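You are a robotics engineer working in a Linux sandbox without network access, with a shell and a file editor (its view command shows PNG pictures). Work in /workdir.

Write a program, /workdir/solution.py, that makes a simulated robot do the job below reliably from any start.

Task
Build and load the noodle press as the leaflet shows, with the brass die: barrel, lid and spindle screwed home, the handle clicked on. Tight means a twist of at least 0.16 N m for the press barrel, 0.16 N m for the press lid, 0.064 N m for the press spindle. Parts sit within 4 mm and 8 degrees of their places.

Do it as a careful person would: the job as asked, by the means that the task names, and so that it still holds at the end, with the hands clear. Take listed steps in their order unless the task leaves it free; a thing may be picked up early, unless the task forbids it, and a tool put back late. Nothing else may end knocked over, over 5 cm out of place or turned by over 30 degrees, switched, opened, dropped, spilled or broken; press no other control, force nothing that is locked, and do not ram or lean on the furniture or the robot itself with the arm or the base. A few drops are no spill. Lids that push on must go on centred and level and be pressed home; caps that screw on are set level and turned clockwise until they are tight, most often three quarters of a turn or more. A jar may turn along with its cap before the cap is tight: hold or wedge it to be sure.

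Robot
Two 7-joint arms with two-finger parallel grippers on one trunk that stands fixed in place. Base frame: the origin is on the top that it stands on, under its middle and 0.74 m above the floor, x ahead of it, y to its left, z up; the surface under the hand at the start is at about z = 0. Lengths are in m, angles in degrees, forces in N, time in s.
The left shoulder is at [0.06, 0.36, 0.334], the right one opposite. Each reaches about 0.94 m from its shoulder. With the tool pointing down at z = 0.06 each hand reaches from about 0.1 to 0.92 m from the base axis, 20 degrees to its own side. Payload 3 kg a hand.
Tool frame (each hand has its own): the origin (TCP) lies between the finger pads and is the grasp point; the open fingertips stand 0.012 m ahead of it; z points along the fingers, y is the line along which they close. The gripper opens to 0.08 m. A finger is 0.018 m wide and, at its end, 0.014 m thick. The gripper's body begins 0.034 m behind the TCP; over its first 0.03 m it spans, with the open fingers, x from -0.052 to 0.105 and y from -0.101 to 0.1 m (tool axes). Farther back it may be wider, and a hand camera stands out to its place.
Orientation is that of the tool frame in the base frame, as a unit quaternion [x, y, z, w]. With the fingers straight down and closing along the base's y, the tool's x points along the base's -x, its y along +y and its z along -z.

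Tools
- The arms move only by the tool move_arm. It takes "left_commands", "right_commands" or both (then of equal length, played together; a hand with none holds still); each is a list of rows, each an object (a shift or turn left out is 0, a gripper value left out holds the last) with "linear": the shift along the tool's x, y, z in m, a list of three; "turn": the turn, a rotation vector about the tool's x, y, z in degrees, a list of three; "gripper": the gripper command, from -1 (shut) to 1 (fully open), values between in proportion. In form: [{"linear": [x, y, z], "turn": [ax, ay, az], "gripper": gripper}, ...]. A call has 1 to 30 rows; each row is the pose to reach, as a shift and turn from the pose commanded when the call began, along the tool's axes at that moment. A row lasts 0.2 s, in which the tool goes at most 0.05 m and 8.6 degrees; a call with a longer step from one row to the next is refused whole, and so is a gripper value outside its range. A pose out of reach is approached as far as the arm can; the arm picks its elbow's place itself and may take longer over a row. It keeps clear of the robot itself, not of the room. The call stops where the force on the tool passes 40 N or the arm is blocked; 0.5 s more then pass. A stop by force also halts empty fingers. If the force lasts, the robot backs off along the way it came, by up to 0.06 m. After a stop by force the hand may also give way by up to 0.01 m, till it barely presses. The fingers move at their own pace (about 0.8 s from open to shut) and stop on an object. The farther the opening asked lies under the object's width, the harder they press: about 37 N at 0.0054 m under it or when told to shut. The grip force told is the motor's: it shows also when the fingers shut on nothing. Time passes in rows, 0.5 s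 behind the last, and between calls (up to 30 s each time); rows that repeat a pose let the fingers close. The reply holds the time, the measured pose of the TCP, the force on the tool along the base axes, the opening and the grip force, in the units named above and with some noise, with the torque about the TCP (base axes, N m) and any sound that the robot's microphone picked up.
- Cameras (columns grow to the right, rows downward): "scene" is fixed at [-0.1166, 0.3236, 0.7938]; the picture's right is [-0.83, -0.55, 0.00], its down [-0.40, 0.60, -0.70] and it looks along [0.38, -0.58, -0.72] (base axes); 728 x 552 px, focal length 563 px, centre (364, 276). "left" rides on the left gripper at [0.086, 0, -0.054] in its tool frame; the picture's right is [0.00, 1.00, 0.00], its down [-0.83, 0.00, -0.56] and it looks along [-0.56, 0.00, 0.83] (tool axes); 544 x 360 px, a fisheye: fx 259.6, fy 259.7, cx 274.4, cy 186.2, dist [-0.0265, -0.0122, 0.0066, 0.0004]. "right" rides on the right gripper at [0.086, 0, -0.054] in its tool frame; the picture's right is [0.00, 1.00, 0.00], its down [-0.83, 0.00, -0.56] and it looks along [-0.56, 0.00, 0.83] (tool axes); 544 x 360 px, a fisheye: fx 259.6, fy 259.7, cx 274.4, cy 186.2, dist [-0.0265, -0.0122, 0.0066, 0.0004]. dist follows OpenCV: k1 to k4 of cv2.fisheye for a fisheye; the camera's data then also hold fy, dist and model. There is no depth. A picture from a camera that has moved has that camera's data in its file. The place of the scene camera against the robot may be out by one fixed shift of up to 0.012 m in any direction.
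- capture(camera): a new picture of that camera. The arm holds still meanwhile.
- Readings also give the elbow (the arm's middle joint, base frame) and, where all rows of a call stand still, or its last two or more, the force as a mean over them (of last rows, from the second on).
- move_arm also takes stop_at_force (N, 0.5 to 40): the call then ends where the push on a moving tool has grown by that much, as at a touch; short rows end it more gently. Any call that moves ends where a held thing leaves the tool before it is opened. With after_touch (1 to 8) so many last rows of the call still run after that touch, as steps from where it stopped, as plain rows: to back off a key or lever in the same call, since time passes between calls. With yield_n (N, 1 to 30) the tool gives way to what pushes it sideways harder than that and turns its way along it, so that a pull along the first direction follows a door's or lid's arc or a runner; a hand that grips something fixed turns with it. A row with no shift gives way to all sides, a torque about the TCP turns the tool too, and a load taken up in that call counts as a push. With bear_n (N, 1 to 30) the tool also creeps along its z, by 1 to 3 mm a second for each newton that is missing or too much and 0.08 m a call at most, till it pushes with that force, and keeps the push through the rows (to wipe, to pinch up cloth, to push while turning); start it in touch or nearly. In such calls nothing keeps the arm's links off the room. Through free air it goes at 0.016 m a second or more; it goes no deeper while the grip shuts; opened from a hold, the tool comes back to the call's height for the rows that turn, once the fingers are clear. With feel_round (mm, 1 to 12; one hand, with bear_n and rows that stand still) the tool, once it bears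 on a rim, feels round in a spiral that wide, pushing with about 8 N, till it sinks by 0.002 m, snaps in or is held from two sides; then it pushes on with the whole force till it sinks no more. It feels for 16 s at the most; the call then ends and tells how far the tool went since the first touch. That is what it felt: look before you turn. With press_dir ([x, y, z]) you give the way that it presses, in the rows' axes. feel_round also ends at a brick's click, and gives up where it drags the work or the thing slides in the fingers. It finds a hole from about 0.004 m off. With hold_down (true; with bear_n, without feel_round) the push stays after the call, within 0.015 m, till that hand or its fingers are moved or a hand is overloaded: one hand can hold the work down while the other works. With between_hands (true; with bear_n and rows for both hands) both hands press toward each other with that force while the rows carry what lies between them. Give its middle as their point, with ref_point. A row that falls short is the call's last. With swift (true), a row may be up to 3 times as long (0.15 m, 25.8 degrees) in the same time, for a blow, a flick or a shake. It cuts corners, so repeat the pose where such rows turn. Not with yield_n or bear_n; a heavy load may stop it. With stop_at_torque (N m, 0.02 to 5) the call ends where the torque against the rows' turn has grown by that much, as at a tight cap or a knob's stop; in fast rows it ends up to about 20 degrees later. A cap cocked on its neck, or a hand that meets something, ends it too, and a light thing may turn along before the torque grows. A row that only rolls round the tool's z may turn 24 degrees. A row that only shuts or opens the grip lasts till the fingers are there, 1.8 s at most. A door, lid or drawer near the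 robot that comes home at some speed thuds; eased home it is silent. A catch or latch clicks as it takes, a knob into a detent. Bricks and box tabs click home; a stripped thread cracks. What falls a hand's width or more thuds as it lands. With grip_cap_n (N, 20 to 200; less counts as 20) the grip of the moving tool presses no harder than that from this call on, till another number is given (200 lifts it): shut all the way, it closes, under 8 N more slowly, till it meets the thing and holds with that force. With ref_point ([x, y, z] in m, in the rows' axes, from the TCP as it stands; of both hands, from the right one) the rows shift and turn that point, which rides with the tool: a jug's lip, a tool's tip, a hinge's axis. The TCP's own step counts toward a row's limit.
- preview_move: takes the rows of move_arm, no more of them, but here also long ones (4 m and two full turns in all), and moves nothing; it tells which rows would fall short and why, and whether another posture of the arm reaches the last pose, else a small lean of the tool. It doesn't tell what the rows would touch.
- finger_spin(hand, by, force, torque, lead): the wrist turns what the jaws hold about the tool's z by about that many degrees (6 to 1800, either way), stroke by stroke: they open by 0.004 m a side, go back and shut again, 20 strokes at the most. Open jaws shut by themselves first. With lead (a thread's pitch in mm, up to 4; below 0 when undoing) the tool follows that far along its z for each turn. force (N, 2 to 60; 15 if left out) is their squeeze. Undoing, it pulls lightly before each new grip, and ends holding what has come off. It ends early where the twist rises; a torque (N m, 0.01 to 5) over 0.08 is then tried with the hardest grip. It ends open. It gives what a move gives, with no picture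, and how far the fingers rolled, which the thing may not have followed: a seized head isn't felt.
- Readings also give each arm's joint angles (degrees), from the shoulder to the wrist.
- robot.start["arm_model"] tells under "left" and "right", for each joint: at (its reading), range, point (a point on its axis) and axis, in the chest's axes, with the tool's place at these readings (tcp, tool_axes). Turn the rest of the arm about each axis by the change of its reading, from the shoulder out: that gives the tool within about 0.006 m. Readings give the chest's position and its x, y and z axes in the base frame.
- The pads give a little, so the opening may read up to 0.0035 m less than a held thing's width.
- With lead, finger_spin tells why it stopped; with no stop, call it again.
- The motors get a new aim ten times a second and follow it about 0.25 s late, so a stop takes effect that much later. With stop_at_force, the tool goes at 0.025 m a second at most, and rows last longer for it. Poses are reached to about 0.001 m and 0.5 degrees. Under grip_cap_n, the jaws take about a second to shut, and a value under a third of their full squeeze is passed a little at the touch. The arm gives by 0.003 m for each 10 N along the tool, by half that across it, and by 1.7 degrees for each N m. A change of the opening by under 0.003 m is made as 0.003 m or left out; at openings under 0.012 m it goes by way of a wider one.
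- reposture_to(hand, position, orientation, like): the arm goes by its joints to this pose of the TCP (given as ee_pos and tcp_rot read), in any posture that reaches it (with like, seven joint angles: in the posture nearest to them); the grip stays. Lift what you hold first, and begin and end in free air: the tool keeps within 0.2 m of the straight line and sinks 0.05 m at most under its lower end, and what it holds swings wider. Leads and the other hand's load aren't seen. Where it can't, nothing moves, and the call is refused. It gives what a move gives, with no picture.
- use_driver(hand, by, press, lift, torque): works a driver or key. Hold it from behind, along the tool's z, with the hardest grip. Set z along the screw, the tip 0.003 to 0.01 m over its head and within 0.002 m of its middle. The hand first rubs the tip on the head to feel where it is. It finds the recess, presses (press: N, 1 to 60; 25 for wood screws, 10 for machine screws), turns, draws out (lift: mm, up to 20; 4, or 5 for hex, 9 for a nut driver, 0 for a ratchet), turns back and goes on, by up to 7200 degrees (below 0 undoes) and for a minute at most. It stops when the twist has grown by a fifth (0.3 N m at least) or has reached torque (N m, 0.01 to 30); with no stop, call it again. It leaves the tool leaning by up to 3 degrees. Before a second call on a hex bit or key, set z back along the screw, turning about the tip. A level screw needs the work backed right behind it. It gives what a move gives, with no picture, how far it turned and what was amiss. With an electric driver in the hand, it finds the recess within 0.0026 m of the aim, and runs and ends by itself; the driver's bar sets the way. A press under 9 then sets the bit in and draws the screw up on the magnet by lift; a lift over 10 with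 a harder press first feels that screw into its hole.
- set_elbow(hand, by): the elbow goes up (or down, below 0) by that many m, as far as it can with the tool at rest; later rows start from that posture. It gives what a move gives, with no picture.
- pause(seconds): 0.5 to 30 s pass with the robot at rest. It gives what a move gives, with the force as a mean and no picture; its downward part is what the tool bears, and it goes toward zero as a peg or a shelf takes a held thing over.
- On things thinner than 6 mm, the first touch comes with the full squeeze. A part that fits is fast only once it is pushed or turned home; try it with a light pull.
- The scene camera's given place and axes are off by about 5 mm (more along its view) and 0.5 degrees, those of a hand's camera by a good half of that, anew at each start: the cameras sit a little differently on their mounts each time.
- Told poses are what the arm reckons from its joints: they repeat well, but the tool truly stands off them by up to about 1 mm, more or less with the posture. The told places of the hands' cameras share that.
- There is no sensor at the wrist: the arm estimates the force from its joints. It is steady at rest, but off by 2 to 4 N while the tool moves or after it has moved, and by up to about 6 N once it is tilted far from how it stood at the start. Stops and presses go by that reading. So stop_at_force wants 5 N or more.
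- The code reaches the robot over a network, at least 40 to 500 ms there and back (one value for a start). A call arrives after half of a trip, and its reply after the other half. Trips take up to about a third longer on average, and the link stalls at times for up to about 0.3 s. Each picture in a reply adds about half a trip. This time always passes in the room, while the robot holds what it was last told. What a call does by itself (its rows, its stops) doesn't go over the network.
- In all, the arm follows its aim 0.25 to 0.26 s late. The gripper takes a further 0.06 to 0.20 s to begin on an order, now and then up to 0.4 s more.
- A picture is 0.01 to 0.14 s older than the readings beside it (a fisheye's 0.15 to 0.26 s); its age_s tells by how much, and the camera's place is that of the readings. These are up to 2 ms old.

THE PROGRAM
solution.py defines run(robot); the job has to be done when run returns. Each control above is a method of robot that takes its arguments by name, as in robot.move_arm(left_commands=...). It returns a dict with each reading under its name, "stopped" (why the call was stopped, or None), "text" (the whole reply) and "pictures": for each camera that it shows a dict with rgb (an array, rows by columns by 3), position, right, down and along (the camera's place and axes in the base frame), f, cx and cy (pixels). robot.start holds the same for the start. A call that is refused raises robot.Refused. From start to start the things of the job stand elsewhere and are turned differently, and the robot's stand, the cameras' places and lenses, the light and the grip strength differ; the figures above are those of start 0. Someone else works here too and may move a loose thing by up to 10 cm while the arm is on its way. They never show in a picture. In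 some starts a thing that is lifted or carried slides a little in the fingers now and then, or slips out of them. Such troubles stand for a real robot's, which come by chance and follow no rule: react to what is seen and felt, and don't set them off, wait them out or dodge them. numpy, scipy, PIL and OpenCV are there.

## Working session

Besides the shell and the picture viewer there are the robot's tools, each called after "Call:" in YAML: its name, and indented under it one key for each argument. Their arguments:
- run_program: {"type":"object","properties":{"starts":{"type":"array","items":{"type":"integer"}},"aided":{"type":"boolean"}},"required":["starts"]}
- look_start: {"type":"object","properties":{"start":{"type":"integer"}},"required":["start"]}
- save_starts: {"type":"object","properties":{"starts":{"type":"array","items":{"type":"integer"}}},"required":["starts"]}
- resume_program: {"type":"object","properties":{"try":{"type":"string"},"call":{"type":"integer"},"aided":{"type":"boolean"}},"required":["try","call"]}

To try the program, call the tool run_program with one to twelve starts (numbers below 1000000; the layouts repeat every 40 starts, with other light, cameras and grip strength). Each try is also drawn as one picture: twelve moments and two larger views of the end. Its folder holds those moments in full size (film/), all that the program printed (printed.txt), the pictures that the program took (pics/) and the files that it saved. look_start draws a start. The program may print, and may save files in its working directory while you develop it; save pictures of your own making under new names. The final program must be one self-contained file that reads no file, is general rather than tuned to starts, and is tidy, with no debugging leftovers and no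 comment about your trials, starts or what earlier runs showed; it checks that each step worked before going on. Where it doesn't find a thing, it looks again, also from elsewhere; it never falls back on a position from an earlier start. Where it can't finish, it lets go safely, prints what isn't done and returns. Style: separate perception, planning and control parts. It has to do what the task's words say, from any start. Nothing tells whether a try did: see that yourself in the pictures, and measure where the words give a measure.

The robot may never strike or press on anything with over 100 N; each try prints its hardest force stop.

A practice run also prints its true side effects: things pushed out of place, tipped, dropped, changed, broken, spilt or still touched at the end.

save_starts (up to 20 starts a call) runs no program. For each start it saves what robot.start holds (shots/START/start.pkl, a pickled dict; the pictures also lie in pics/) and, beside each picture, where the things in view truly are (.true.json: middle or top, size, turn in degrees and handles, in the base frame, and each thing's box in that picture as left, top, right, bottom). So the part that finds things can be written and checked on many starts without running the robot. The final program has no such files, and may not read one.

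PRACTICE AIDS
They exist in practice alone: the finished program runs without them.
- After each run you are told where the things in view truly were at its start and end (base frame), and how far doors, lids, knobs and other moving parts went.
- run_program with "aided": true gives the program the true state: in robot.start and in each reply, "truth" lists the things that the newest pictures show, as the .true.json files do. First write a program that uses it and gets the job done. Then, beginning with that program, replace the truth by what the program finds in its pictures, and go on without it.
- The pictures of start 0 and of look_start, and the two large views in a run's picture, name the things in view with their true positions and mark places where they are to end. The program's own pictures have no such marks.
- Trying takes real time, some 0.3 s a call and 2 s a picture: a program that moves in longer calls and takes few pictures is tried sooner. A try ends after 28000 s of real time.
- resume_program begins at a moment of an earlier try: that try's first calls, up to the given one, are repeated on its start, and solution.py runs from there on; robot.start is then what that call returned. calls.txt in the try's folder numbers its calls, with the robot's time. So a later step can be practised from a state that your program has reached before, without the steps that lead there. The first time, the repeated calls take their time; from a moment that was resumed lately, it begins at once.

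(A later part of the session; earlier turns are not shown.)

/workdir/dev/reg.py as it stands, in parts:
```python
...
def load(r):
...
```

```bash
cd /workdir && cat src/e_job.py
```

```text
# =============================================================================================
# The job
# =============================================================================================

class Lookout:
    """Takes the cameras where they are needed, and keeps the scene up to date."""

    MOST_LEAN = 3.0
    SWEEPS = ((0.35, 0), (0.45, 40), (0.38, -40))

    def __init__(self, scene, planner, mover):
        self.scene, self.planner, self.mover = scene, planner, mover
        self.finder = Finder(scene)

    def view_from(self, arm, pose):
        self.mover.travel(arm, pose)
        return arm.view()

    def accept(self, name, sighting):
        """Note a sighting if it is good enough."""
        if sighting.score < KINDS[name].least:
            return False
        self.scene.things[name] = sighting.pose
        clutter = self.scene.clutter
        if clutter and clutter.clearance(foot_of(name, sighting.pose)) < 0:
            self.scene.clutter = clutter.without(cones_of(name, sighting.pose))
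        return True

    def spot(self, name, chart, expected=None):
        """Look for a part on a chart, and for what it stands in.  Returns whether it was found."""
        if name in CARRIERS:
            carrier = CARRIERS[name][0]
            self.accept(carrier, self.finder.find(carrier, chart, self.scene.things.get(carrier)))
        return self.accept(name, self.finder.find(name, chart, expected))

    def sweep(self, ahead, swing):
        """Views of the whole table, half of them by each hand."""
        views = []
        for arm in self.mover.ready_first:
            own = [self.view_from(arm, frame((ahead, arm.side * y, 0.36),
                                             hand_axes((swing - 90) * arm.side, -21)))
                   for y in (-0.04, 0.14, 0.32, 0.5)]
            arm.eye.wood = wood_tone(own)
            views += own
        return views

    def survey(self):
        """Find everything on the table, and learn how each camera sits on its hand."""
        views = []
        for sweep in self.SWEEPS:
            views += self.sweep(*sweep)
            chart = Chart(views)
            if all([self.accept(name, self.finder.find(name, chart))
                    for name in KINDS if name not in self.scene.things]):
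                break
        if "stand" not in self.scene.things:
            raise Trouble("the stand is not to be seen")
        self.scene.clutter = Clutter(chart, self.scene.fixed + self.scene.cones(KINDS))
        self.calibrate()
        for name, pose in list(self.scene.things.items()):
            if name != "stand":
                self.accept(name, self.finder.settle(name, pose, views))

    def calibrate(self):
        neck, views = apply(self.scene.things["stand"], 0.06 * UP), []
        for arm in self.mover.ready_first:
            for swing, reach in ((-90, 0.155), (0, 0.155), (0, 0.22), (90, 0.155), (45, 0.29)):
                pose = self.planner.viewpoint(arm, neck, reach, swing - 90 * arm.side)
                if pose is not None:
                    views.append(self.view_from(arm, pose))
        self.scene.things["stand"], support = calibrate(self.scene.things["stand"], views)
        if support < 0.3:
            raise Trouble("the cameras can't make out the stand")

    def views_of(self, place, reach, lean):
        """Views of a place from two sides, by the hand that is already out if it can."""
        for arm in self.mover.ready_first:
            poses = [self.planner.viewpoint(arm, place, reach, swing - 60 * arm.side, lean, 45)
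                     for swing in (-50, 50)]
            if all(pose is not None for pose in poses):
                return [self.view_from(arm, pose) for pose in poses]
        return []

    def review(self, chart, near, sought):
        """Look again for the loose things around a place; the sought part may have pushed them."""
        for name in KINDS:
            pose = self.scene.things.get(name)
            if name in (sought, *self.scene.press) or pose is None:
                continue
            if np.linalg.norm((middle_of(name, pose) - near)[:2]) < 0.17:
                sighting = Finder(self.scene.without(sought)).find(name, chart, pose)
                if sighting.score > KINDS[name].lookalike:
                    self.accept(name, sighting)

    def search(self, name, near=None, expected=None):
        """Find a part that is not where it was thought to be, first nearby and then everywhere."""
        views = [] if near is None else self.views_of((*near[:2], 0.0), 0.35, -20)
        if views:
            chart = Chart(views, near, (0.2, 0.2))
            self.review(chart, near, name)
            if self.spot(name, chart, expected):
                return
        if near is not None and self.search_press(name):
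            return
        for sweep in self.SWEEPS:
            views += self.sweep(*sweep)
            if self.spot(name, Chart(views)):
                return
        raise Trouble(f"the {name} is not to be seen")

    def search_press(self, name):
        """Look for a part on the press, in its place or caught on the rim."""
        part = PARTS[name]
        poses = [self.scene.on_axis(height, HANDLE_YAW) for height in (part.home, part.rim)]
        views = self.views_of(middle_of(name, poses[1]), 0.2, 0)
        if not views:
            return False
        best = max((self.finder.on_press(name, pose, views) for pose in poses),
                   key=lambda sighting: sighting.score)
        if name == "dough" and best.score < 0.2 and self.finder.loaded(views[0]):
            best = Sighting(poses[0], 1.0)
        if best.score < 0.2:
            return False
        self.scene.things[name] = best.pose
        if (best.pose[2, 3] < (part.rim + part.seat) / 2 + 0.001
                and (name != "barrel" or tilt_of(best.pose) < self.MOST_LEAN)):
            self.scene.mount(name, best.pose)
        return True

    def confirm(self, arm, name):
        """Look closely for a part where it was last seen.  Returns whether it is still there; if
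        not, it is searched for."""
        before = self.scene.things[name]
        seen = self.spot(name, Chart([arm.view()], middle_of(name, before), (0.12, 0.12)), before)
        now = self.scene.things[name]
        if seen and np.linalg.norm(middle_of(name, now) - middle_of(name, before)) < 0.015:
            return True
        self.search(name, middle_of(name, now), now if seen else None)
        return False

    def askew(self, arm, name):
        """Whether the hand's camera shows a tall part leaning where it has been set on the press."""
        sighting = self.finder.leaning(name, arm.view())
        return sighting.support < 0.2 or tilt_of(sighting.pose) > self.MOST_LEAN

    def at_home(self, arm, name):
        """Whether the hand's camera shows a part all the way down in its place on the press."""
        if name == "dough":
            return self.finder.loaded(arm.view())
        home = self.scene.on_axis(PARTS[name].home, heading(self.scene.things[name][:3, 0]))
        sighting = self.finder.on_press(name, home, [arm.view()])
        return sighting.support > 0.25 and distance(sighting.pose, home) < 0.003


class Handler:
    """Picks parts up, carries them and sets them down."""

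    OFFSETS = [np.zeros(3)] + [radius * level(first + angle) for radius, first in ((0.0018, 0), (0.0032, 30))
                               for angle in (0, 180, 60, 240, 120, 300)]

    def __init__(self, scene, planner, mover, lookout):
        self.scene, self.planner, self.mover, self.lookout = scene, planner, mover, lookout
        self.finder = lookout.finder

    def bring(self, name):
        """Take a part to its place on the press, by way of the table if it has to be regripped."""
        for _ in range(5):
            transfer = self.take(name)
            arm, goal = transfer.grasp.arm, transfer.goal
            if transfer.rest is None:
                self.set_in(arm, goal)
                return
            self.lay_down(arm, goal)
            self.lookout.search(name, goal[:3, 3], transfer.rest)
        raise Trouble(f"the {name} could not be turned upright")

    def take(self, name):
        """Look closely at a part and pick it up.  Returns the transfer that this begins."""
        if name not in self.scene.things:
            self.lookout.search(name)
        for _ in range(6):
            transfer = self.planner.transfer(name)
            if transfer is None:
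                self.shove(name)
                continue
            if self.approach(transfer.grasp):
                self.close_on(transfer.grasp)
                return transfer
        raise Trouble(f"the {name} keeps turning up elsewhere")

    def approach(self, grasp):
        """Hover over a part and look again.  Returns whether the grasp, slightly corrected, still
        holds good."""
        arm, name, planned = grasp.arm, grasp.name, grasp.tool
        self.planner.failures.append(planned)
        self.mover.travel(arm, shifted(planned, Planner.HOVER * UP))
        if not self.lookout.confirm(arm, name):
            return False
        grasp.tool = self.scene.things[name] @ np.linalg.inv(grasp.in_hand)
        if not alike(grasp.tool, planned, 0.005, 6):
            self.planner.failures.pop()
            return False
        return arm.reaches([grasp.tool, shifted(grasp.tool, (Planner.HOVER + 0.02) * UP)])

    def shove(self, name):
        """Shift a part that the fingers can't get around out into the open."""
        shove = self.planner.shove(name)
        arm, tool, place = shove.arm, shove.tool, middle_of(name, self.scene.things[name])
        self.mover.travel(arm, shifted(tool, Planner.HOVER * UP))
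        arm.open_to(0.08)
        if not self.lookout.confirm(arm, name):
            return
        arm.open_to(Planner.SHOVE_OPENING)
        if shove.on_top:
            arm.move(shifted(tool, 0.012 * UP), 0.02)
            if arm.feel(tool[2, 3] - 0.012, 5):
                arm.wipe(shove.shift, 4)
        else:
            arm.descend(tool)
            arm.follow(straight_path(tool, shifted(tool, shove.shift), 0.005), stop_at_force=12)
            arm.move(shifted(arm.aim, -0.005 * unit(shove.shift)))
        arm.rise(Planner.HOVER)
        self.lookout.search(name, place + shove.shift)

    def close_on(self, grasp):
        """Go down around a part, grip it, see that it sits between the fingers, and lift it."""
        arm, name, pose = grasp.arm, grasp.name, self.scene.things[grasp.name]
        arm.open_to(grasp.opening)
        arm.descend(grasp.tool)
        if not (arm.grip_softly if name == "dough" else arm.grip)(PARTS[name].width):
            raise Trouble(f"the fingers did not get hold of the {name}")
        closing = grasp.tool[:3, 1]
        pose = shifted(pose, (arm.pose - grasp.tool)[:3, 3] @ closing * closing)
        tcp, square = arm.pose[:3, 3], unit(np.cross(closing, pose[:3, 2]))
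        if pose[2, 2] > 0.9:   # the flat pads straighten a part that leans toward one of them
            pose = frame(tcp, turn(square, np.degrees(closing @ pose[:3, 2]))) @ frame(-tcp) @ pose
        grasp.view = arm.view()
        if name != "dough":
            sighting = self.finder.gripped(name, pose, grasp.view)
            if sighting.support < 0.15 or distance(sighting.pose, pose) > 0.0045:
                raise Trouble(f"the {name} does not sit between the fingers as it should")
        grasp.in_hand, arm.grasp = np.linalg.inv(arm.pose) @ pose, grasp
        arm.rise(0.04)

    def carry(self, arm, goal):
        """Take the held part to a pose.  Returns how it sits in the fingers there."""
        grasp = arm.grasp
        self.mover.travel(arm, goal @ np.linalg.inv(grasp.in_hand))
        self.planner.failures.clear()
        return self.seating(arm)

    def seating(self, arm):
        """The held part's pose in the tool's frame, allowing for how it has slid since the grip."""
        grasp, view = arm.grasp, arm.view()
        slide = self.finder.slide(grasp.name, grasp.in_hand, grasp.view, view)
        if slide.support < 0.08:
            raise Trouble(f"the {grasp.name} has shifted too far in the fingers")
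        in_hand = grasp.in_hand if alike(slide.pose, grasp.in_hand, 0.0008, 1.5) else slide.pose
        if grasp.name == "spindle":
            hanging = self.finder.hanging("spindle", arm.pose @ in_hand, view)
            if hanging.support > 0.25:
                return np.linalg.inv(arm.pose) @ hanging.pose
        return in_hand

    def lay_down(self, arm, goal):
        grasp = arm.grasp
        tool = goal @ np.linalg.inv(self.carry(arm, shifted(goal, 0.04 * UP)))
        arm.move(shifted(tool, 0.01 * UP), 0.01)
        arm.feel(tool[2, 3] - (0 if grasp.name == "dough" else 0.001), 6)
        arm.open_to(grasp.opening)
        arm.rise(Planner.HOVER)

    def set_in(self, arm, goal):
        """Lower the held part into its place, feeling for it if it catches on the rim."""
        name, part = arm.grasp.name, PARTS[arm.grasp.name]
        depth = part.rim - part.seat
        beyond = 0 if name in ("dough", "piston") else 0.006
        in_hand = self.carry(arm, shifted(goal, (depth + 0.02) * UP))
        for offset in self.OFFSETS:
            seated = shifted(goal, offset) @ np.linalg.inv(in_hand)
            above = shifted(seated, (depth + 0.004) * UP)
            arm.move_exactly(above)
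            arm.feel(seated[2, 3] - beyond, part.push)
            if name == "spindle":
                entered = self.start_thread(arm, above, in_hand)
            else:
                inside = seated[2, 3] + min(depth - 0.002, 0.006)
                if arm.pose[2, 3] > inside and name != "dough" and not offset.any():
                    arm.feel_round(part.push)
                entered = arm.pose[2, 3] < inside
            if entered:
                self.scene.mount(name, goal)
                arm.open_to(part.width + 0.012)
                arm.rise(0.05)
                return
            arm.move(shifted(above, 0.012 * UP), 0.01)
            in_hand = self.seating(arm)
        raise Trouble(f"the {name} does not go into its place")

    def start_thread(self, arm, above, in_hand):
        """Turn the spindle by hand, and try with a light pull whether its thread has caught."""
        arm.orbit((arm.pose @ in_hand)[:3, 3], STARTING_TURN, 5)
        low = arm.aim
        if arm.feel(low[2, 3] + 0.006, 7):
            arm.move(low)
            return True
        arm.rise(0.01)
        self.mover.travel(arm, shifted(above, 0.012 * UP))
        return False

    def let_go(self, arm):
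        """Put back whatever the hand holds, and lift it clear."""
        if arm.grasp and arm.holds():
            arm.back_off(0.02)
            self.lay_down(arm, self.scene.things[arm.grasp.name])
        else:
            arm.open_to(arm.gap + 0.012)
            arm.back_off(np.clip(0.36 - arm.aim[2, 3], 0, Planner.HOVER))


class Job:
    """Builds the press, part by part, and checks every step."""

    ATTEMPTS = 9

    def __init__(self, robot):
        self.link = Link(robot)
        self.arms = [Arm(self.link, name) for name in ("left", "right")]
        self.scene = Scene([arm.kinematics.shoulder for arm in self.arms])
        self.planner = Planner(self.scene, self.arms)
        self.mover = Mover(self.planner, self.arms)
        self.lookout = Lookout(self.scene, self.planner, self.mover)
        self.handler = Handler(self.scene, self.planner, self.mover, self.lookout)

    def run(self):
        missing = list(PARTS)
        try:
            for arm in self.arms:
                arm.open_to(0.08)
                arm.rise(max(0.36 - arm.aim[2, 3], 0))
            self.lookout.survey()
            while missing:
                self.fit(missing[0])
                del missing[0]
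        except Trouble as trouble:
            print(f"Stopped, as {trouble}.")
        self.withdraw()
        print(f"Not fitted: {', '.join(missing)}." if missing else "The press is built and loaded.")

    def withdraw(self):
        for arm in self.arms:
            try:
                if not arm.parked:
                    self.handler.let_go(arm)
                    self.mover.park(arm)
            except Trouble as trouble:
                print(f"The {arm.name} arm stays where it is, as {trouble}.")

    def fit(self, name):
        for attempt in range(self.ATTEMPTS):
            try:
                if attempt:
                    self.recover(name)
                if name not in self.scene.press:
                    self.handler.bring(name)
                self.secure(name)
                return
            except Trouble as trouble:
                print(f"Trying again, as {trouble}.")
        raise Trouble(f"the {name} could not be fitted")

    def recover(self, name):
        """Free the hand, and find out where the part is now."""
        arm = self.mover.ready_first[0]
        last = arm.pose if arm.grasp and not arm.holds() else self.scene.things.get(name)
        if not arm.parked:
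            self.handler.let_go(arm)
        if name in self.scene.press:
            self.scene.press.remove(name)
            if self.lookout.search_press(name):
                return
        self.lookout.search(name, None if last is None else last[:3, 3])

    def secure(self, name):
        """Make a part that has been set in fast, and see that it is home."""
        if PARTS[name].pitch:
            self.screw_home(name)
        elif name == "handle":
            self.click_on()
        elif name == "die":
            self.tamp(name)
        if not self.lookout.at_home(self.look_down_on(name), name):
            if PARTS[name].pitch:
                self.unscrew(name)
            elif name == "piston":
                self.tamp(name)
            raise Trouble(f"the {name} is not all the way home")
        self.scene.things[name][2, 3] = PARTS[name].home

    def look_down_on(self, name):
        """An arm whose camera is over a part on the press."""
        arm = self.mover.ready_first[0]
        if np.linalg.norm((arm.aim - self.scene.things[name])[:2, 3]) > 0.01 or tilt_of(arm.aim) < 140:
            arm, tool = self.planner.from_above(name, self.mover.ready_first)
            self.mover.travel(arm, shifted(tool, 0.05 * UP))
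        return arm

    def reach_around(self, name):
        """Put a hand's open fingers around a part that sits on the press.  Returns the arm."""
        arm, tool = self.planner.from_above(name, self.mover.ready_first)
        self.mover.travel(arm, shifted(tool, 0.05 * UP))
        if name == "barrel" and self.lookout.askew(arm, name):
            raise Trouble("the barrel stands askew on the stand")
        arm.open_to(PARTS[name].width + 0.028)
        arm.descend(tool)
        return arm

    def tamp(self, name):
        """Push a part that may stick in its seat down with the fingertips."""
        part = PARTS[name]
        arm, tool = self.planner.from_above(name, self.mover.ready_first)
        self.mover.travel(arm, shifted(tool, 0.05 * UP))
        arm.open_to(Planner.SHOVE_OPENING)
        down = part.seat + KINDS[name].height + FINGERTIP
        arm.feel(down - 0.003 * (name == "die"), part.push)
        if name == "die" and arm.pose[2, 3] > down + 0.0018:
            arm.feel_round(part.push)
        proud = arm.pose[2, 3] > down + 0.0018
        arm.rise(0.03)
        arm.open_to(part.width + 0.012)
        if proud:
            raise Trouble(f"the {name} stands proud of its seat")

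    def leave(self, arm, name):
        arm.open_to(PARTS[name].width + 0.016)
        arm.rise(0.05)

    def screw_home(self, name):
        part, arm = PARTS[name], self.reach_around(name)
        tight = any(arm.spin(0.43 * part.thread, part.pitch, part.torque) for _ in range(3))
        self.leave(arm, name)
        if not tight:
            raise Trouble(f"the {name} does not get tight")

    def unscrew(self, name):
        """Back a part off that has jammed on its thread, and leave it level on its seat."""
        part, arm = PARTS[name], self.reach_around(name)
        arm.spin(-part.thread, -part.pitch, 2 * part.torque)
        arm.feel(arm.aim[2, 3] - 0.006, part.push)
        self.leave(arm, name)

    def click_on(self):
        """Turn the handle crosswise, press it down, and try it with a light pull."""
        part, pose = PARTS["handle"], self.scene.things["handle"]
        arm = self.reach_around("handle")
        if not arm.grip(part.width):
            raise Trouble("the fingers did not get hold of the handle")
        swing = wrap(HANDLE_YAW - heading(pose[:3, 0]), 180)
        arm.move(frame(arm.aim[:3, 3], turn(UP, swing) @ arm.aim[:3, :3]))
        pose[:3, :3] = turn(UP, HANDLE_YAW)
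        start = arm.aim
        arm.feel(start[2, 3] - 0.02, 32)
        pressed = shifted(start, (arm.pose[2, 3] - start[2, 3]) * UP)
        arm.move(pressed)
        fast = arm.feel(pressed[2, 3] + 0.006, 7)
        arm.move(pressed)
        self.leave(arm, "handle")
        if not fast:
            raise Trouble("the handle did not click on")


def run(robot):
    Job(robot).run()
```

```bash
cd /workdir && cat dev/trace.py; cat dev/tr.sh dev/sum.sh; W=170 dev/tr.sh 049:53 505 640
```

```text
# ---- development trace (not part of the final program) ----
import pickle, time, functools, traceback
_NAMES={'brass vermicelli die':'die','rice dough roll':'dough','press piston':'piston','press barrel':'barrel','press lid':'lid','press spindle':'spindle','press handle':'handle','dough saucer':'saucer','spindle block':'block'}
_LOG=[]; _TRUE={}; _OUT=open('trace.txt','w'); _J={}
def _t(*a):
    print('%6.1f'%(_J['job'].link.readings['time_s'] if 'job' in _J else 0),*a,file=_OUT,flush=True)
def _r(v,k=1000,n=1): return np.round(np.asarray(v,float)*k,n).tolist()
def _err(name,pose):
    t=_TRUE.get(name)
    if t is None: return '(not in view)'
    return 'err %s tilt %.0f/%s'%(_r(middle_of(name,pose)-t['centre']),tilt_of(pose),t['tilt'])+(' yaw %.0f/%s'%(heading(pose[:3,0]),t['yaw']) if name in('handle','spindle') else '')
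_call=Link.call
def _call2(self,tool,**kw):
    q0=self.readings.get(kw.get('hand','')+'_joint angles'); t0=self.readings['time_s']
    try: r=_call(self,tool,**kw)
    except Trouble as e:
        _t('   REFUSED',str(e)[:150],_r(q0 or [],1,0),_r(kw.get('like',[]),1,0),_r(kw.get('position',[]),1,2)); raise
    if tool=='capture':
        _TRUE.clear()
        for t in r.get('truth') or []:
            if t['name'] in _NAMES: _TRUE[_NAMES[t['name']]]=t
        a=next(a for a in _J['job'].arms if a.name==kw['camera']); p=dict(r['pictures'][a.name]); rgb=p.pop('rgb')
        st=[f.name for f in traceback.extract_stack() if f.name in('sweep','calibrate','search','search_press','confirm','close_on','seating','at_home','askew')]
        _LOG.append(dict(tag=(st[-1] if st else '?')+' '+_J.get('name',''),arm=a.name,pic=p,png=cv2.imencode('.png',rgb)[1],truth=r.get('truth'),tool=a.pose,gap=a.gap,joints=a.joints,
                         mount=a.eye.mount.copy(),wood=a.eye.wood.copy(),things={k:v.copy() for k,v in _J['job'].scene.things.items()},mounted=list(_J['job'].scene.press),in_hand=a.grasp and a.grasp.in_hand.copy(),t=self.readings['time_s']))
    elif (r.get('stopped') and 'as was asked' not in r['stopped']) or r.get('heard') or tool=='finger_spin':
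        _t('  ',tool,(r.get('stopped') or '')[:(200 if 'feel_round' in kw else 75)],r.get('heard') or '',r.get('fingers rolled',''))
    elif tool=='set_elbow': _t('   elbow',_r(q0,1,0),'->',_r(r[kw['hand']+'_joint angles'],1,0))
    elif tool=='reposture_to': _t('   reposture',kw['hand'],_r(kw['position'],1,2),'from',_r(q0,1,0),'to',_r(kw['like'],1,0),'got',_r(r[kw['hand']+'_joint angles'],1,0),'%.1fs'%(r['time_s']-t0)) if abs(kw['position'][1])<.9 and abs(q0[2]+90)+abs(q0[1]+30)>3 else None
    elif tool=='preview_move' and 'fall short' in r['text']: _t('   preview',r['text'][:330].replace('\n',' '))
    return r
Link.call=_call2
def _wrap(cls,fn,before=None,after=None):
    f=getattr(cls,fn)
    def g(self,*a,**k):
        if before: before(self,*a,**k)
        t0=time.process_time(); r=f(self,*a,**k); _J['cpu']=time.process_time()-t0
        if after: after(self,r,*a,**k)
        return r
    setattr(cls,fn,g)
_wrap(Job,'fit',lambda s,n:(_J.update(name=n),_t('FIT',n)))
_wrap(Job,'recover',lambda s,n:_t('RECOVER',n,_r(min(s.arms,key=lambda a:a.parked).pose[:3,3],1,3)))
_wrap(Lookout,'accept',None,lambda s,r,n,x:_t(' see',len(_LOG)-1,n,'%.2f'%x.score,r,_err(n,x.pose)) if _J.get('name') or not r else None)
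_wrap(Lookout,'calibrate',None,lambda s,r:_t(' press',_r(s.scene.things['stand'][:3,3]),*[_r(a.eye.mount[:3,3]) for a in s.mover.arms]))
_wrap(Planner,'transfer',None,lambda s,r,n:_t(' plan',n,'NONE') if r is None else _t(' plan',n,r.grasp.arm.name,'press' if r.rest is None else 'table %s tilt %.0f'%(_r(r.goal[:3,3],1,3),tilt_of(r.goal)),'lean %.0f->%.0f'%(180-tilt_of(r.grasp.tool),180-tilt_of(r.goal@np.linalg.inv(r.grasp.in_hand))),'open %.3f cost %.1f cpu %.1f'%(r.grasp.opening,r.grasp.cost,_J['cpu'])))
def _fit(tag):
    def f(s,r,n,pose,v):
        v=v[0] if isinstance(v,list) else v
        d=np.linalg.inv(v.tool)
        _t(' '+tag,len(_LOG)-1,'%.2f/%.2f'%(r.support,r.fill),'moved',_r((d@r.pose-d@pose)[:3,3]),'%.1f deg'%angle_between(pose,r.pose),_err(n,r.pose),'gap %.4f'%v.gap,'(before %s)'%_err(n,pose) if tag=='hanging' else '')
    return f
_wrap(Finder,'leaning',None,lambda s,r,n,v:_t(' leaning',len(_LOG)-1,'%.2f'%r.support,'%.1f deg'%tilt_of(r.pose),_err(n,r.pose)))
for _n in('gripped','hanging','on_press'): _wrap(Finder,_n,None,_fit(_n))
_wrap(Finder,'slide',None,lambda s,r,n,h,a,b:_t(' slide',len(_LOG)-1,'%.2f'%r.support,_r((r.pose-h)[:3,3]),'%.1f deg'%angle_between(r.pose,h),_err(n,b.tool@r.pose),'(before %s)'%_err(n,b.tool@h)))
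_wrap(Finder,'loaded',None,lambda s,r,v:_t(' loaded',r))
_wrap(Planner,'shove',None,lambda s,r,n:_t(' shove',n,r.arm.name,'top' if r.on_top else 'push',_r(r.tool[:3,3]),_r(r.shift),'lean %.0f swing %.0f cpu %.1f'%(180-tilt_of(r.tool),heading(np.cross(r.tool[:3,1],UP))-heading(r.shift),_J['cpu'])))
_wrap(Arm,'feel_round',lambda s,f:_J.update(p0=s.pose[:3,3]),lambda s,r,*a:_t('  round',_r(s.pose[:3,3]-_J['p0']),_r(s.pose[:3,3]),'part z %.4f'%(s.pose@s.grasp.in_hand)[2,3] if s.grasp else '',_r(s.reading('force'),1)))
_wrap(Mover,'cross',None,lambda s,r,a,g:None if r else _t('  no cross',a.name,_r(a.aim[:3,3],1,2),_r(a.joints,1,0),'->',_r(g[:3,3],1,2),_r(a.kinematics.posture(g),1,0)))
_wrap(Mover,'climb',lambda s,a:_t('  CLIMB',a.name,_r(a.aim[:3,3],1,2)))
_wrap(Arm,'wipe',None,lambda s,r,*a:_t('  wipe',_r(s.pose[:3,3]),_r(s.reading('force'),1)))
_wrap(Arm,'feel',None,lambda s,r,h,f,**k:_t('  feel',r,'to %.4f at'%h,_r(s.pose[:3,3]),'part z %.4f'%(s.pose@s.grasp.in_hand)[2,3] if s.grasp else '',_r(s.reading('force'),1)) if r or f!=12 else None)
_wrap(Arm,'grip_softly',None,lambda s,r,w:_t('  soft',s.gap,s.reading('finger_force')))
_wrap(Arm,'grip',None,lambda s,r,w:_t('  grip',r,s.gap,s.reading('finger_force'),_r(s.pose[:3,3]),_r(s.reading('force'),1)) if not r else None)
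_wrap(Arm,'orbit',None,lambda s,r,*a:_t('  orbit',_r((s.pose@s.grasp.in_hand)[:3,3]),_r(s.reading('force'),1)))
_wrap(Arm,'spin',None,lambda s,r,*a:_t('  spin',s.name,r,_r(s.pose[:3,3])))
_Tr=Trouble.__init__
Trouble.__init__=lambda s,m:(_Tr(s,m),_t('TROUBLE',m[:140]))[0]
def run(robot):
    _J['job']=Job(robot)
    try: _J['job'].run()
    finally:
        _t('END'); pickle.dump(_LOG,open('log.pkl','wb'))
#!/bin/sh
# tr.sh 030:1 [from] [to]
cut -c1-${W:-170} /workdir/runs/$(echo $1 | sed 's/:/_start/')/trace.txt | grep -v reposture | awk -v a=${2:-0} -v b=${3:-99999} '$1>=a && $1<=b'
#!/bin/sh
# sum.sh 041 : troubles and oddities of all starts of a run
for d in /workdir/runs/$1_start*; do echo "== $(basename $d) $(tail -1 $d/trace.txt | cut -c1-7)"; cut -c1-${W:-150} $d/trace.txt | awk '
/FIT/{if(n>1)print "   ("name": "n" set-in tries)"; name=$3; n=0}
/ feel .* part z/{if(name!="spindle")n++}
/ orbit /{n++}
/TROUBLE|CLIMB|RECOVER|NONE| shove |no cross|REFUSED|table \[|False err|thud|crack|left the tool/{print}
/ slide /{if($4<0.15 || $8>2.5)print}
END{if(n>1)print "   ("name": "n" set-in tries)"}'; done
 515.5  gripped 40 0.41/1.00 moved [-0.0, 0.0, 0.0] 0.0 deg err [0.4, 0.9, -0.5] tilt 0/0 gap 0.0585 
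 519.3    move_arm stopped in row 6 (left hand): the held thing left the tool; the commanded p  
 522.6 TROUBLE the lid slipped out of the fingers
 522.6 RECOVER lid [0.252, -0.206, 0.183]
 541.7  see 42 lid 0.61 True err [0.6, 0.2, -0.5] tilt 0/0
 541.7  plan lid left press lean 15->15 open 0.076 cost 2.0 cpu 0.3
 553.3 TROUBLE the left arm did not get through: the arm fell short
 553.3 RECOVER lid [0.068, -0.132, 0.123]
 573.3  see 44 lid 0.55 True err [-0.3, 1.5, -0.5] tilt 0/0
 573.3  plan lid left press lean 0->0 open 0.076 cost 3.1 cpu 0.4
 585.0  see 45 lid 0.53 True err [-0.5, 1.4, -0.5] tilt 0/0
 594.1  gripped 46 0.35/1.00 moved [-0.3, 0.0, 0.0] 0.0 deg err [0.6, 0.8, -0.5] tilt 0/0 gap 0.0585 
 600.5  slide 47 0.58 [0.3, 0.0, -0.1] 0.4 deg err [-0.1, 1.2, 0.6] tilt 0/0 (before err [-0.2, 1.0, 0.5] tilt 0/0)
 604.9   feel True to 0.1627 at [310.2, -58.8, 169.0] part z 0.1493 [-4.9, 5.5, 13.3]
 638.5    finger_spin   310.0
```

```bash
cd /workdir && grep -n -E "^ *(54[1-9]|55[0-9])\." runs/049_start53/trace.txt | cut -c1-400; grep -n " 5[45][0-9]\." runs/049_start53/calls.txt | cut -c1-260 | head -20; grep -h leaning runs/049*/trace.txt; grep -h "on_press" runs/049_start53/trace.txt | cut -c1-150
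```

```text
58: 541.7  see 42 lid 0.61 True err [0.6, 0.2, -0.5] tilt 0/0
59: 541.7  plan lid left press lean 15->15 open 0.076 cost 2.0 cpu 0.3
60: 553.3 TROUBLE the left arm did not get through: the arm fell short
61: 553.3 RECOVER lid [0.068, -0.132, 0.123]
267:267 541.7 s move_arm
268:268 541.8 s capture
269:269 543.0 s preview_move
270:270 549.6 s move_arm
271:271 553.3 s move_arm
272:272 554.3 s move_arm
273:273 557.0 s move_arm
274:274 557.3 s preview_move
 256.0  leaning 25 0.56 0.8 deg err [0.0, -0.2, -0.6] tilt 1/0
 295.1  leaning 29 0.56 0.8 deg err [-0.5, 0.9, -1.3] tilt 1/0
 253.5  on_press 25 0.67/0.97 moved [-0.0, 0.0, -0.7] 0.0 deg err [-0.2, 1.5, 0.7] tilt 0/0 gap 0.0562 
 371.0  on_press 30 0.50/0.99 moved [-0.0, -0.0, -2.0] 0.0 deg err [-0.2, 1.5, 2.0] tilt 0/0 gap 0.0680 
 500.3  on_press 38 0.61/0.90 moved [0.0, -0.0, -0.4] 0.0 deg err [-0.2, 1.5, 0.4] tilt 0/0 gap 0.0559 
 698.7  on_press 48 0.68/0.87 moved [-0.0, 0.0, -0.5] 0.0 deg err [-0.2, 1.5, -0.0] tilt 0/0 gap 0.0745 
 836.0  on_press 52 0.51/0.86 moved [-0.0, -0.0, -0.5] 1.8 deg err [-0.2, 1.5, 0.5] tilt 0/0 yaw 103/13.0 gap 0.0357 
 966.3  on_press 59 0.66/0.90 moved [0.0, -0.0, -0.6] 0.0 deg err [-0.2, 1.5, 1.1] tilt 0/0 yaw 90/90.0 gap 0.0422 
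```

```bash
cd /workdir && cat src/d_control.py
```

```text
# =============================================================================================
# Control
# =============================================================================================

class Link:
    """The robot, with its latest readings."""

    def __init__(self, robot):
        self.robot = robot
        self.readings = dict(robot.start)

    def call(self, tool, **arguments):
        try:
            reply = getattr(self.robot, tool)(**arguments)
        except self.robot.Refused as refusal:
            raise Trouble(f"{tool} was refused: {refusal}") from None
        if "left_ee_pos" in reply:
            self.readings = reply
        return reply


def eased(steps):
    """Fractions of a way that takes `steps` full steps, with shorter ones at both ends."""
    count = int(np.ceil(steps)) + 2
    speeds = np.minimum(1.0, (np.minimum(np.arange(count), np.arange(count)[::-1]) + 1) / 3)
    return np.cumsum(speeds) / speeds.sum()


def straight_path(start, goal, step=0.04, turn_step=7.5):
    swing = Rotation.from_matrix(start[:3, :3].T @ goal[:3, :3]).as_rotvec(degrees=True)
    steps = max(distance(start, goal) / step, np.linalg.norm(swing) / turn_step)
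    return [frame((1 - t) * start[:3, 3] + t * goal[:3, 3], start[:3, :3] @ turn(swing, t))
            for t in eased(steps)]


class Arm:
    """One arm with its hand and camera.  Keeps track of the pose that it was last told to hold."""

    ROWS_PER_CALL = 30
    PARKED = np.array([0.0, -30.0, -90.0, 110.0, -30.0, 70.0, -45.0])

    def __init__(self, link, name):
        self.link, self.name = link, name
        self.kinematics = Kinematics(link.robot.start, name)
        self.side = self.kinematics.side
        self.eye = Eye()
        self.grasp = None
        self.aim = self.pose
        self.parked = False

    def reading(self, key):
        return self.link.readings[f"{self.name}_{key}"]

    @property
    def pose(self):
        return frame(self.reading("ee_pos"), Rotation.from_quat(self.reading("tcp_rot")).as_matrix())

    @property
    def joints(self):
        return np.array(self.reading("joint angles"))

    @property
    def gap(self):
        return self.reading("finger_gap")

    def holds(self):
        """Whether the fingers press on something; a light squeeze may not show in every reading."""
        for _ in range(3):
            if self.gap > 0.008 and self.reading("finger_force") > 0.5:
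                return True
            self.link.call("pause", seconds=0.5)
        return False

    def check_hold(self):
        if self.grasp and not self.holds():
            raise Trouble(f"the {self.grasp.name} slipped out of the fingers")

    def rows(self, poses):
        steps = np.linalg.inv(self.aim) @ np.asarray(poses)
        turns = Rotation.from_matrix(steps[:, :3, :3]).as_rotvec(degrees=True)
        for before, rotation in zip(turns, turns[1:]):
            if np.linalg.norm(rotation - before) > 180:   # carry on past half a turn
                rotation -= 360 * unit(rotation)
        return [{"linear": step[:3, 3].tolist(), "turn": rotation.tolist()}
                for step, rotation in zip(steps, turns)]

    def send(self, rows, **options):
        return self.link.call("move_arm", **{f"{self.name}_commands": rows}, **options)

    def reaches(self, poses):
        """Whether the robot itself expects to get along these poses."""
        picks = np.unique(np.linspace(0, len(poses) - 1, self.ROWS_PER_CALL).round().astype(int))
        rows = self.rows(np.asarray(poses)[picks])
        return "fall short" not in self.link.call(
            "preview_move", **{f"{self.name}_commands": rows})["text"]

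    def follow(self, poses, **options):
        """Go along the poses, one a row.  Returns why the arm stopped early, or None."""
        while len(poses):
            batch, poses = poses[:self.ROWS_PER_CALL], poses[self.ROWS_PER_CALL:]
            reply = self.send(self.rows(batch), **options)
            stopped, self.aim = reply["stopped"], np.array(batch[-1])
            if "out of reach" in reply["text"] and not alike(self.aim, self.pose, 0.003, 2):
                stopped = stopped or "the arm fell short"
            if stopped:
                self.aim = self.pose
            self.check_hold()
            if stopped and "left the tool" in stopped:
                nearest = np.argmin([distance(pose, self.aim) + angle_between(pose, self.aim) / 200
                                     for pose in batch])
                poses = [*batch[nearest:], *poses]
            elif stopped:
                return stopped
        return None

    def glide(self, poses):
        """Go along the poses through free air, and come to rest."""
        stopped = self.follow([*poses, *poses[-1:]])
        if stopped:
            raise Trouble(f"the {self.name} arm did not get through: {stopped}")

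    def move(self, goal, step=0.04):
        self.glide(straight_path(self.aim, goal, step))

    def move_exactly(self, goal):
        for _ in range(3):
            self.move(goal, 0.02)
            if alike(goal, self.pose, 0.0007, 0.7):
                return
            self.aim = self.pose

    def rise(self, height):
        self.move(shifted(self.aim, height * UP), 0.02)

    def back_off(self, height):
        """Rise by up to this height.  Returns whether the arm got there."""
        return not self.follow(straight_path(self.aim, shifted(self.aim, height * UP), 0.02))

    def feel(self, height, force, step=0.001):
        """Go up or down to this height, unless the force grows first.  Returns whether it did."""
        start, way = self.aim, height - self.aim[2, 3]
        shares = np.linspace(0, 1, int(abs(way) / step) + 2)[1:]
        stopped = self.follow([shifted(start, share * way * UP) for share in (*shares, 1)],
                              stop_at_force=force)
        if stopped and "row's line" in stopped:
            self.aim = shifted(start, (self.pose[2, 3] - start[2, 3]) * UP)
        return bool(stopped)

    def descend(self, goal):
        """Come straight down to a pose from just above, with the fingers open."""
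        self.move_exactly(shifted(goal, 0.045 * UP))
        if self.feel(goal[2, 3], 12, step=0.005):
            raise Trouble(f"the {self.name} hand met something on its way down")
        self.move_exactly(goal)

    def reposture(self, joints):
        goal = self.kinematics.tools([joints])[0]
        self.link.call("reposture_to", hand=self.name, position=goal[:3, 3].tolist(),
                       orientation=Rotation.from_matrix(goal[:3, :3]).as_quat().tolist(),
                       like=joints.tolist())
        self.aim = self.pose
        self.check_hold()

    def raise_elbow(self):
        self.link.call("set_elbow", hand=self.name, by=0.2)
        self.aim = self.pose

    def swing(self, first, last):
        """The tool's poses as the arm swings from one posture to another, gently at both ends."""
        tools = self.kinematics.tools(np.linspace(first, last, 12))
        steps = 11 * max(max(distance(a, b) / 0.045, angle_between(a, b) / 7.5)
                         for a, b in zip(tools, tools[1:]))
        return self.kinematics.tools(first + np.append(0, eased(steps))[:, None] * (last - first))

    def open_to(self, opening):
        self.grasp = None
        self.send([{"gripper": float(np.clip(opening / 0.04 - 1, -1, 1))}])

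    def grip(self, width):
        self.open_to(0.0)
        return self.holds() and abs(self.gap - width) < 0.0045

    def grip_softly(self, width):
        """Take hold of something that dents.

        Jaws that touch a thing close a little farther than asked, which is hold enough.  So they
        are asked for ever so slightly less each time, until that happens.
        """
        for opening in np.arange(width - 0.001, width - 0.006, -0.00025):
            self.open_to(width + 0.006)
            self.open_to(opening)
            if 0.001 < opening - self.gap < 0.0028:
                self.open_to(self.gap)
                if self.holds():
                    return True
        return False

    def orbit(self, point, degrees, force):
        """Turn clockwise about the vertical through a point, pushing down all the while."""
        down = -self.aim[2, :3]
        rows = [{"turn": (angle * down).tolist()} for angle in np.linspace(0, degrees, 30)[1:]]
        self.send(rows, ref_point=apply(np.linalg.inv(self.aim), point).tolist(),
                  bear_n=force, press_dir=down.tolist())
        self.aim = self.pose
        self.check_hold()

    def feel_round(self, force):
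        """Push down, and feel round in a spiral for the place where the tool sinks."""
        self.send([{}], bear_n=force, feel_round=4, press_dir=(-self.aim[2, :3]).tolist())
        self.aim = self.pose
        self.check_hold()

    def wipe(self, shift, force):
        """Shift the tool sideways, pushing down all the while."""
        rows = self.rows([shifted(self.aim, share * shift) for share in eased(20)])
        self.send(rows, bear_n=force, press_dir=(-self.aim[2, :3]).tolist())
        self.aim = self.pose

    def spin(self, degrees, pitch, torque):
        """Screw what is between the fingers, and raise the elbow, which sags with every stroke.
        Returns whether it went tight."""
        self.grasp = None
        reply = self.link.call("finger_spin", hand=self.name, by=round(degrees), force=20,
                               lead=pitch, torque=torque)
        self.raise_elbow()
        return "torque asked for" in (reply["stopped"] or "")

    def view(self):
        picture = self.link.call("capture", camera=self.name)["pictures"][self.name]
        return View(picture, self.eye, self.pose, self.gap)


class Mover:
    """Takes one hand at a time along planned routes, with the other arm folded out of the way."""

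    SAFE_HEIGHT = 0.34
    SLANTS = (0.0, 0.6, 1.5)

    def __init__(self, planner, arms):
        self.planner, self.arms = planner, arms

    @property
    def ready_first(self):
        """The arms, the one that is already out first."""
        return sorted(self.arms, key=lambda arm: arm.parked)

    @staticmethod
    def home(arm):
        return frame((0.42, 0.44 * arm.side, 0.36), hand_axes(0))

    def travel(self, arm, goal):
        for other in self.arms:
            if other is not arm:
                self.park(other)
        if arm.parked:
            arm.reposture(arm.kinematics.posture(self.home(arm)))
            arm.parked = False
        self.drive(arm, goal)

    def drive(self, arm, goal):
        """Go to a pose; where there is no direct way, by a change of posture high in the open."""
        if self.cross(arm, goal):
            return
        if not self.cross(arm, self.planner.staging(arm, arm.aim)):
            self.climb(arm)
        arm.reposture(arm.kinematics.posture(self.planner.staging(arm, goal)))
        if not self.cross(arm, goal):
            self.planner.barred[arm].append(goal)
            raise Trouble(f"there is no free way for the {arm.name} arm")

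    def ways(self, arm, goal):
        """Yields free ways to a pose, the most direct first, each in two legs: across, and down."""
        if alike(arm.aim, goal, 0.015, 10):
            yield [], straight_path(arm.aim, goal)
        for first in range(len(self.SLANTS)):
            postures = self.planner.route(arm, goal, self.SLANTS[first:])
            if postures is not None:
                swing = arm.swing(*postures)
                yield [*straight_path(arm.aim, swing[0]), *swing[1:]], straight_path(swing[-1], goal)

    def cross(self, arm, goal):
        """Go to a pose if there is a free way that the arm can follow.  Returns whether there is."""
        for across, down in self.ways(arm, goal):
            if arm.reaches(across + down):
                if self.planner.elbow_room(arm, arm.kinematics.posture(goal)[None]) < 0.04:
                    arm.glide(across)
                    arm.raise_elbow()
                    arm.glide(down)
                else:
                    arm.glide(across + down)
                return True
        return False

    def climb(self, arm):
        """Feel a way up from a tight spot: straight, along the fingers, or slanting toward home."""
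        for way in [UP, UP, -arm.aim[:3, 2], unit((self.home(arm) - arm.aim)[:3, 3])] * 2:
            if arm.aim[2, 3] < self.SAFE_HEIGHT:
                arm.follow(straight_path(arm.aim, shifted(arm.aim, 0.1 * way), 0.02), stop_at_force=15)
        if arm.aim[2, 3] < self.SAFE_HEIGHT - 0.1:
            raise Trouble(f"the {arm.name} arm does not get clear")

    def park(self, arm):
        if not arm.parked:
            self.drive(arm, self.home(arm))
            arm.reposture(arm.PARKED)
            arm.parked = True
```

View /workdir/runs/049_start53/film.png

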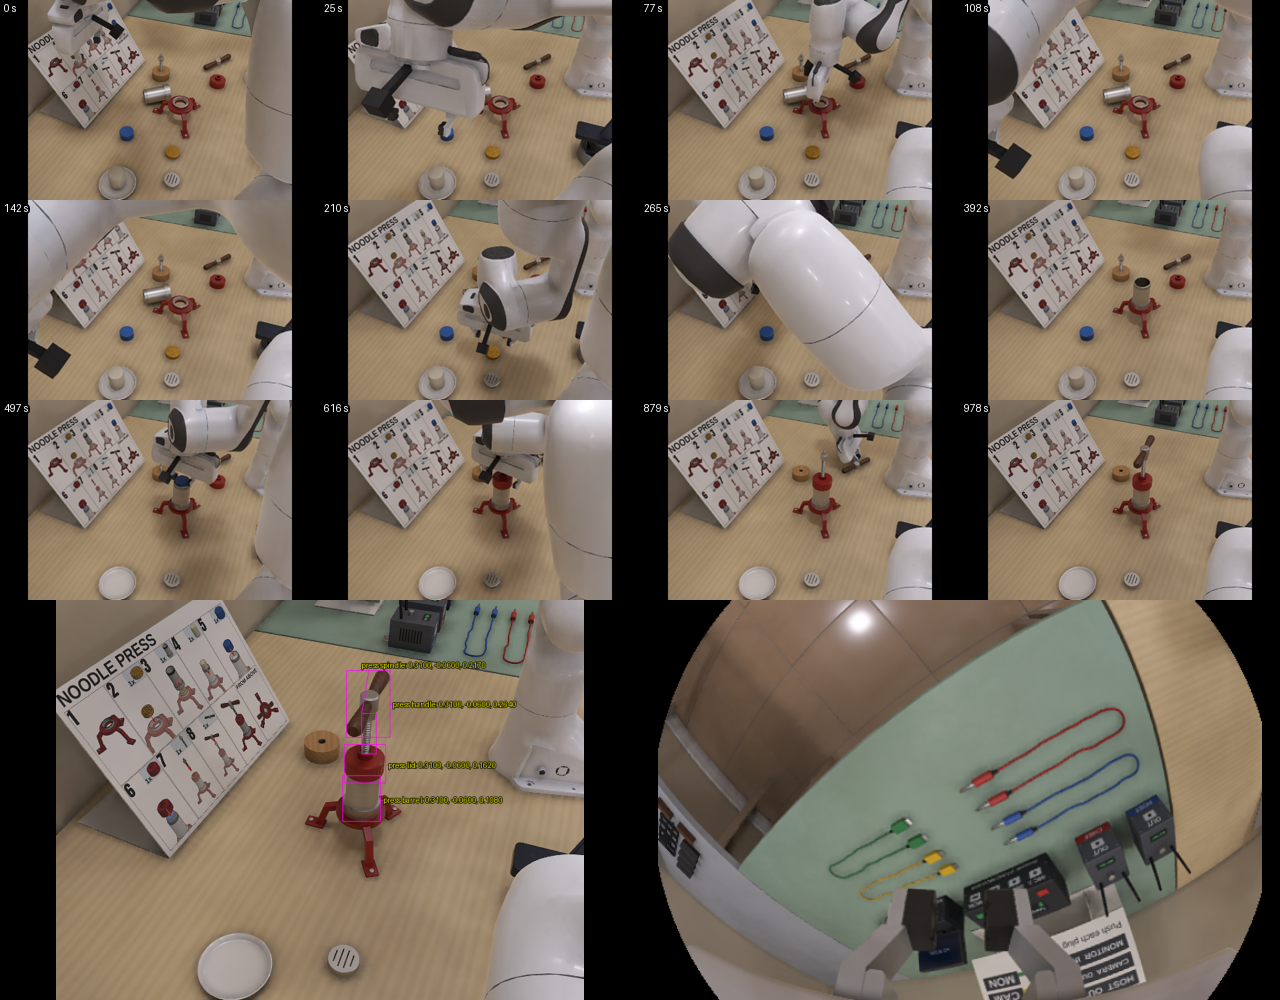

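```bash
cd /workdir && python3 - <<'E'
import pickle,numpy as np
L=pickle.load(open('runs/049_start53/log.pkl','rb'))
for i in range(40,47):
    e=L[i]; print(i,e['tag'],e['arm'],round(e['t']),np.round(e['tool'][:3,3],3),[ (t['name'],np.round(t['centre'],3).tolist()) for t in e['truth'] if 'lid' in t['name']], np.round(e['joints']))
E
sed -n 262,290p runs/049_start53/calls.txt | cut -c1-200
```

```text
40 close_on lid left 516 [ 0.223 -0.273  0.02 ] [('press lid', [0.223, -0.274, 0.019])] [ 52.  49.  25.  99. -31.  38. -26.]
41 search lid left 535 [ 0.265 -0.188  0.26 ] [('press lid', [0.05, -0.149, 0.019])] [ 43.  21.  35. 104. -28.  75. -36.]
42 search lid left 542 [ 0.231 -0.197  0.26 ] [('press lid', [0.05, -0.149, 0.019])] [ 44.  20.  28. 104.   5.  73.  44.]
43 search lid left 564 [ 0.119 -0.092  0.245] [('press lid', [0.05, -0.149, 0.019])] [-42.  13. 126. 140. -18.  52. -43.]
44 search lid left 573 [ 0.088 -0.122  0.257] [('press lid', [0.05, -0.149, 0.019])] [-54.  13. 136. 146.  42.  34.  82.]
45 confirm lid left 585 [ 0.05  -0.148  0.08 ] [('press lid', [0.05, -0.149, 0.019])] [ 39.  31.  48. 133. -45.  33. -13.]
46 close_on lid left 594 [ 0.05  -0.148  0.02 ] [('press lid', [0.049, -0.149, 0.019])] [ 47.  39.  38. 129. -54.  29.  -6.]
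262 531.7 s move_arm
263 531.9 s preview_move
264 534.9 s move_arm
265 535.0 s capture
266 535.3 s preview_move
267 541.7 s move_arm
268 541.8 s capture
269 543.0 s preview_move
270 549.6 s move_arm
271 553.3 s move_arm
272 554.3 s move_arm
273 557.0 s move_arm
274 557.3 s preview_move
275 563.5 s move_arm
276 563.6 s capture
277 563.9 s preview_move
278 570.6 s move_arm
279 573.3 s move_arm
280 573.4 s capture
281 574.6 s preview_move
282 581.3 s move_arm
283 585.0 s move_arm
284 585.0 s capture
285 585.6 s preview_move
286 586.8 s move_arm
287 588.2 s move_arm
288 591.0 s move_arm
289 592.4 s move_arm
290 594.1 s move_arm
```

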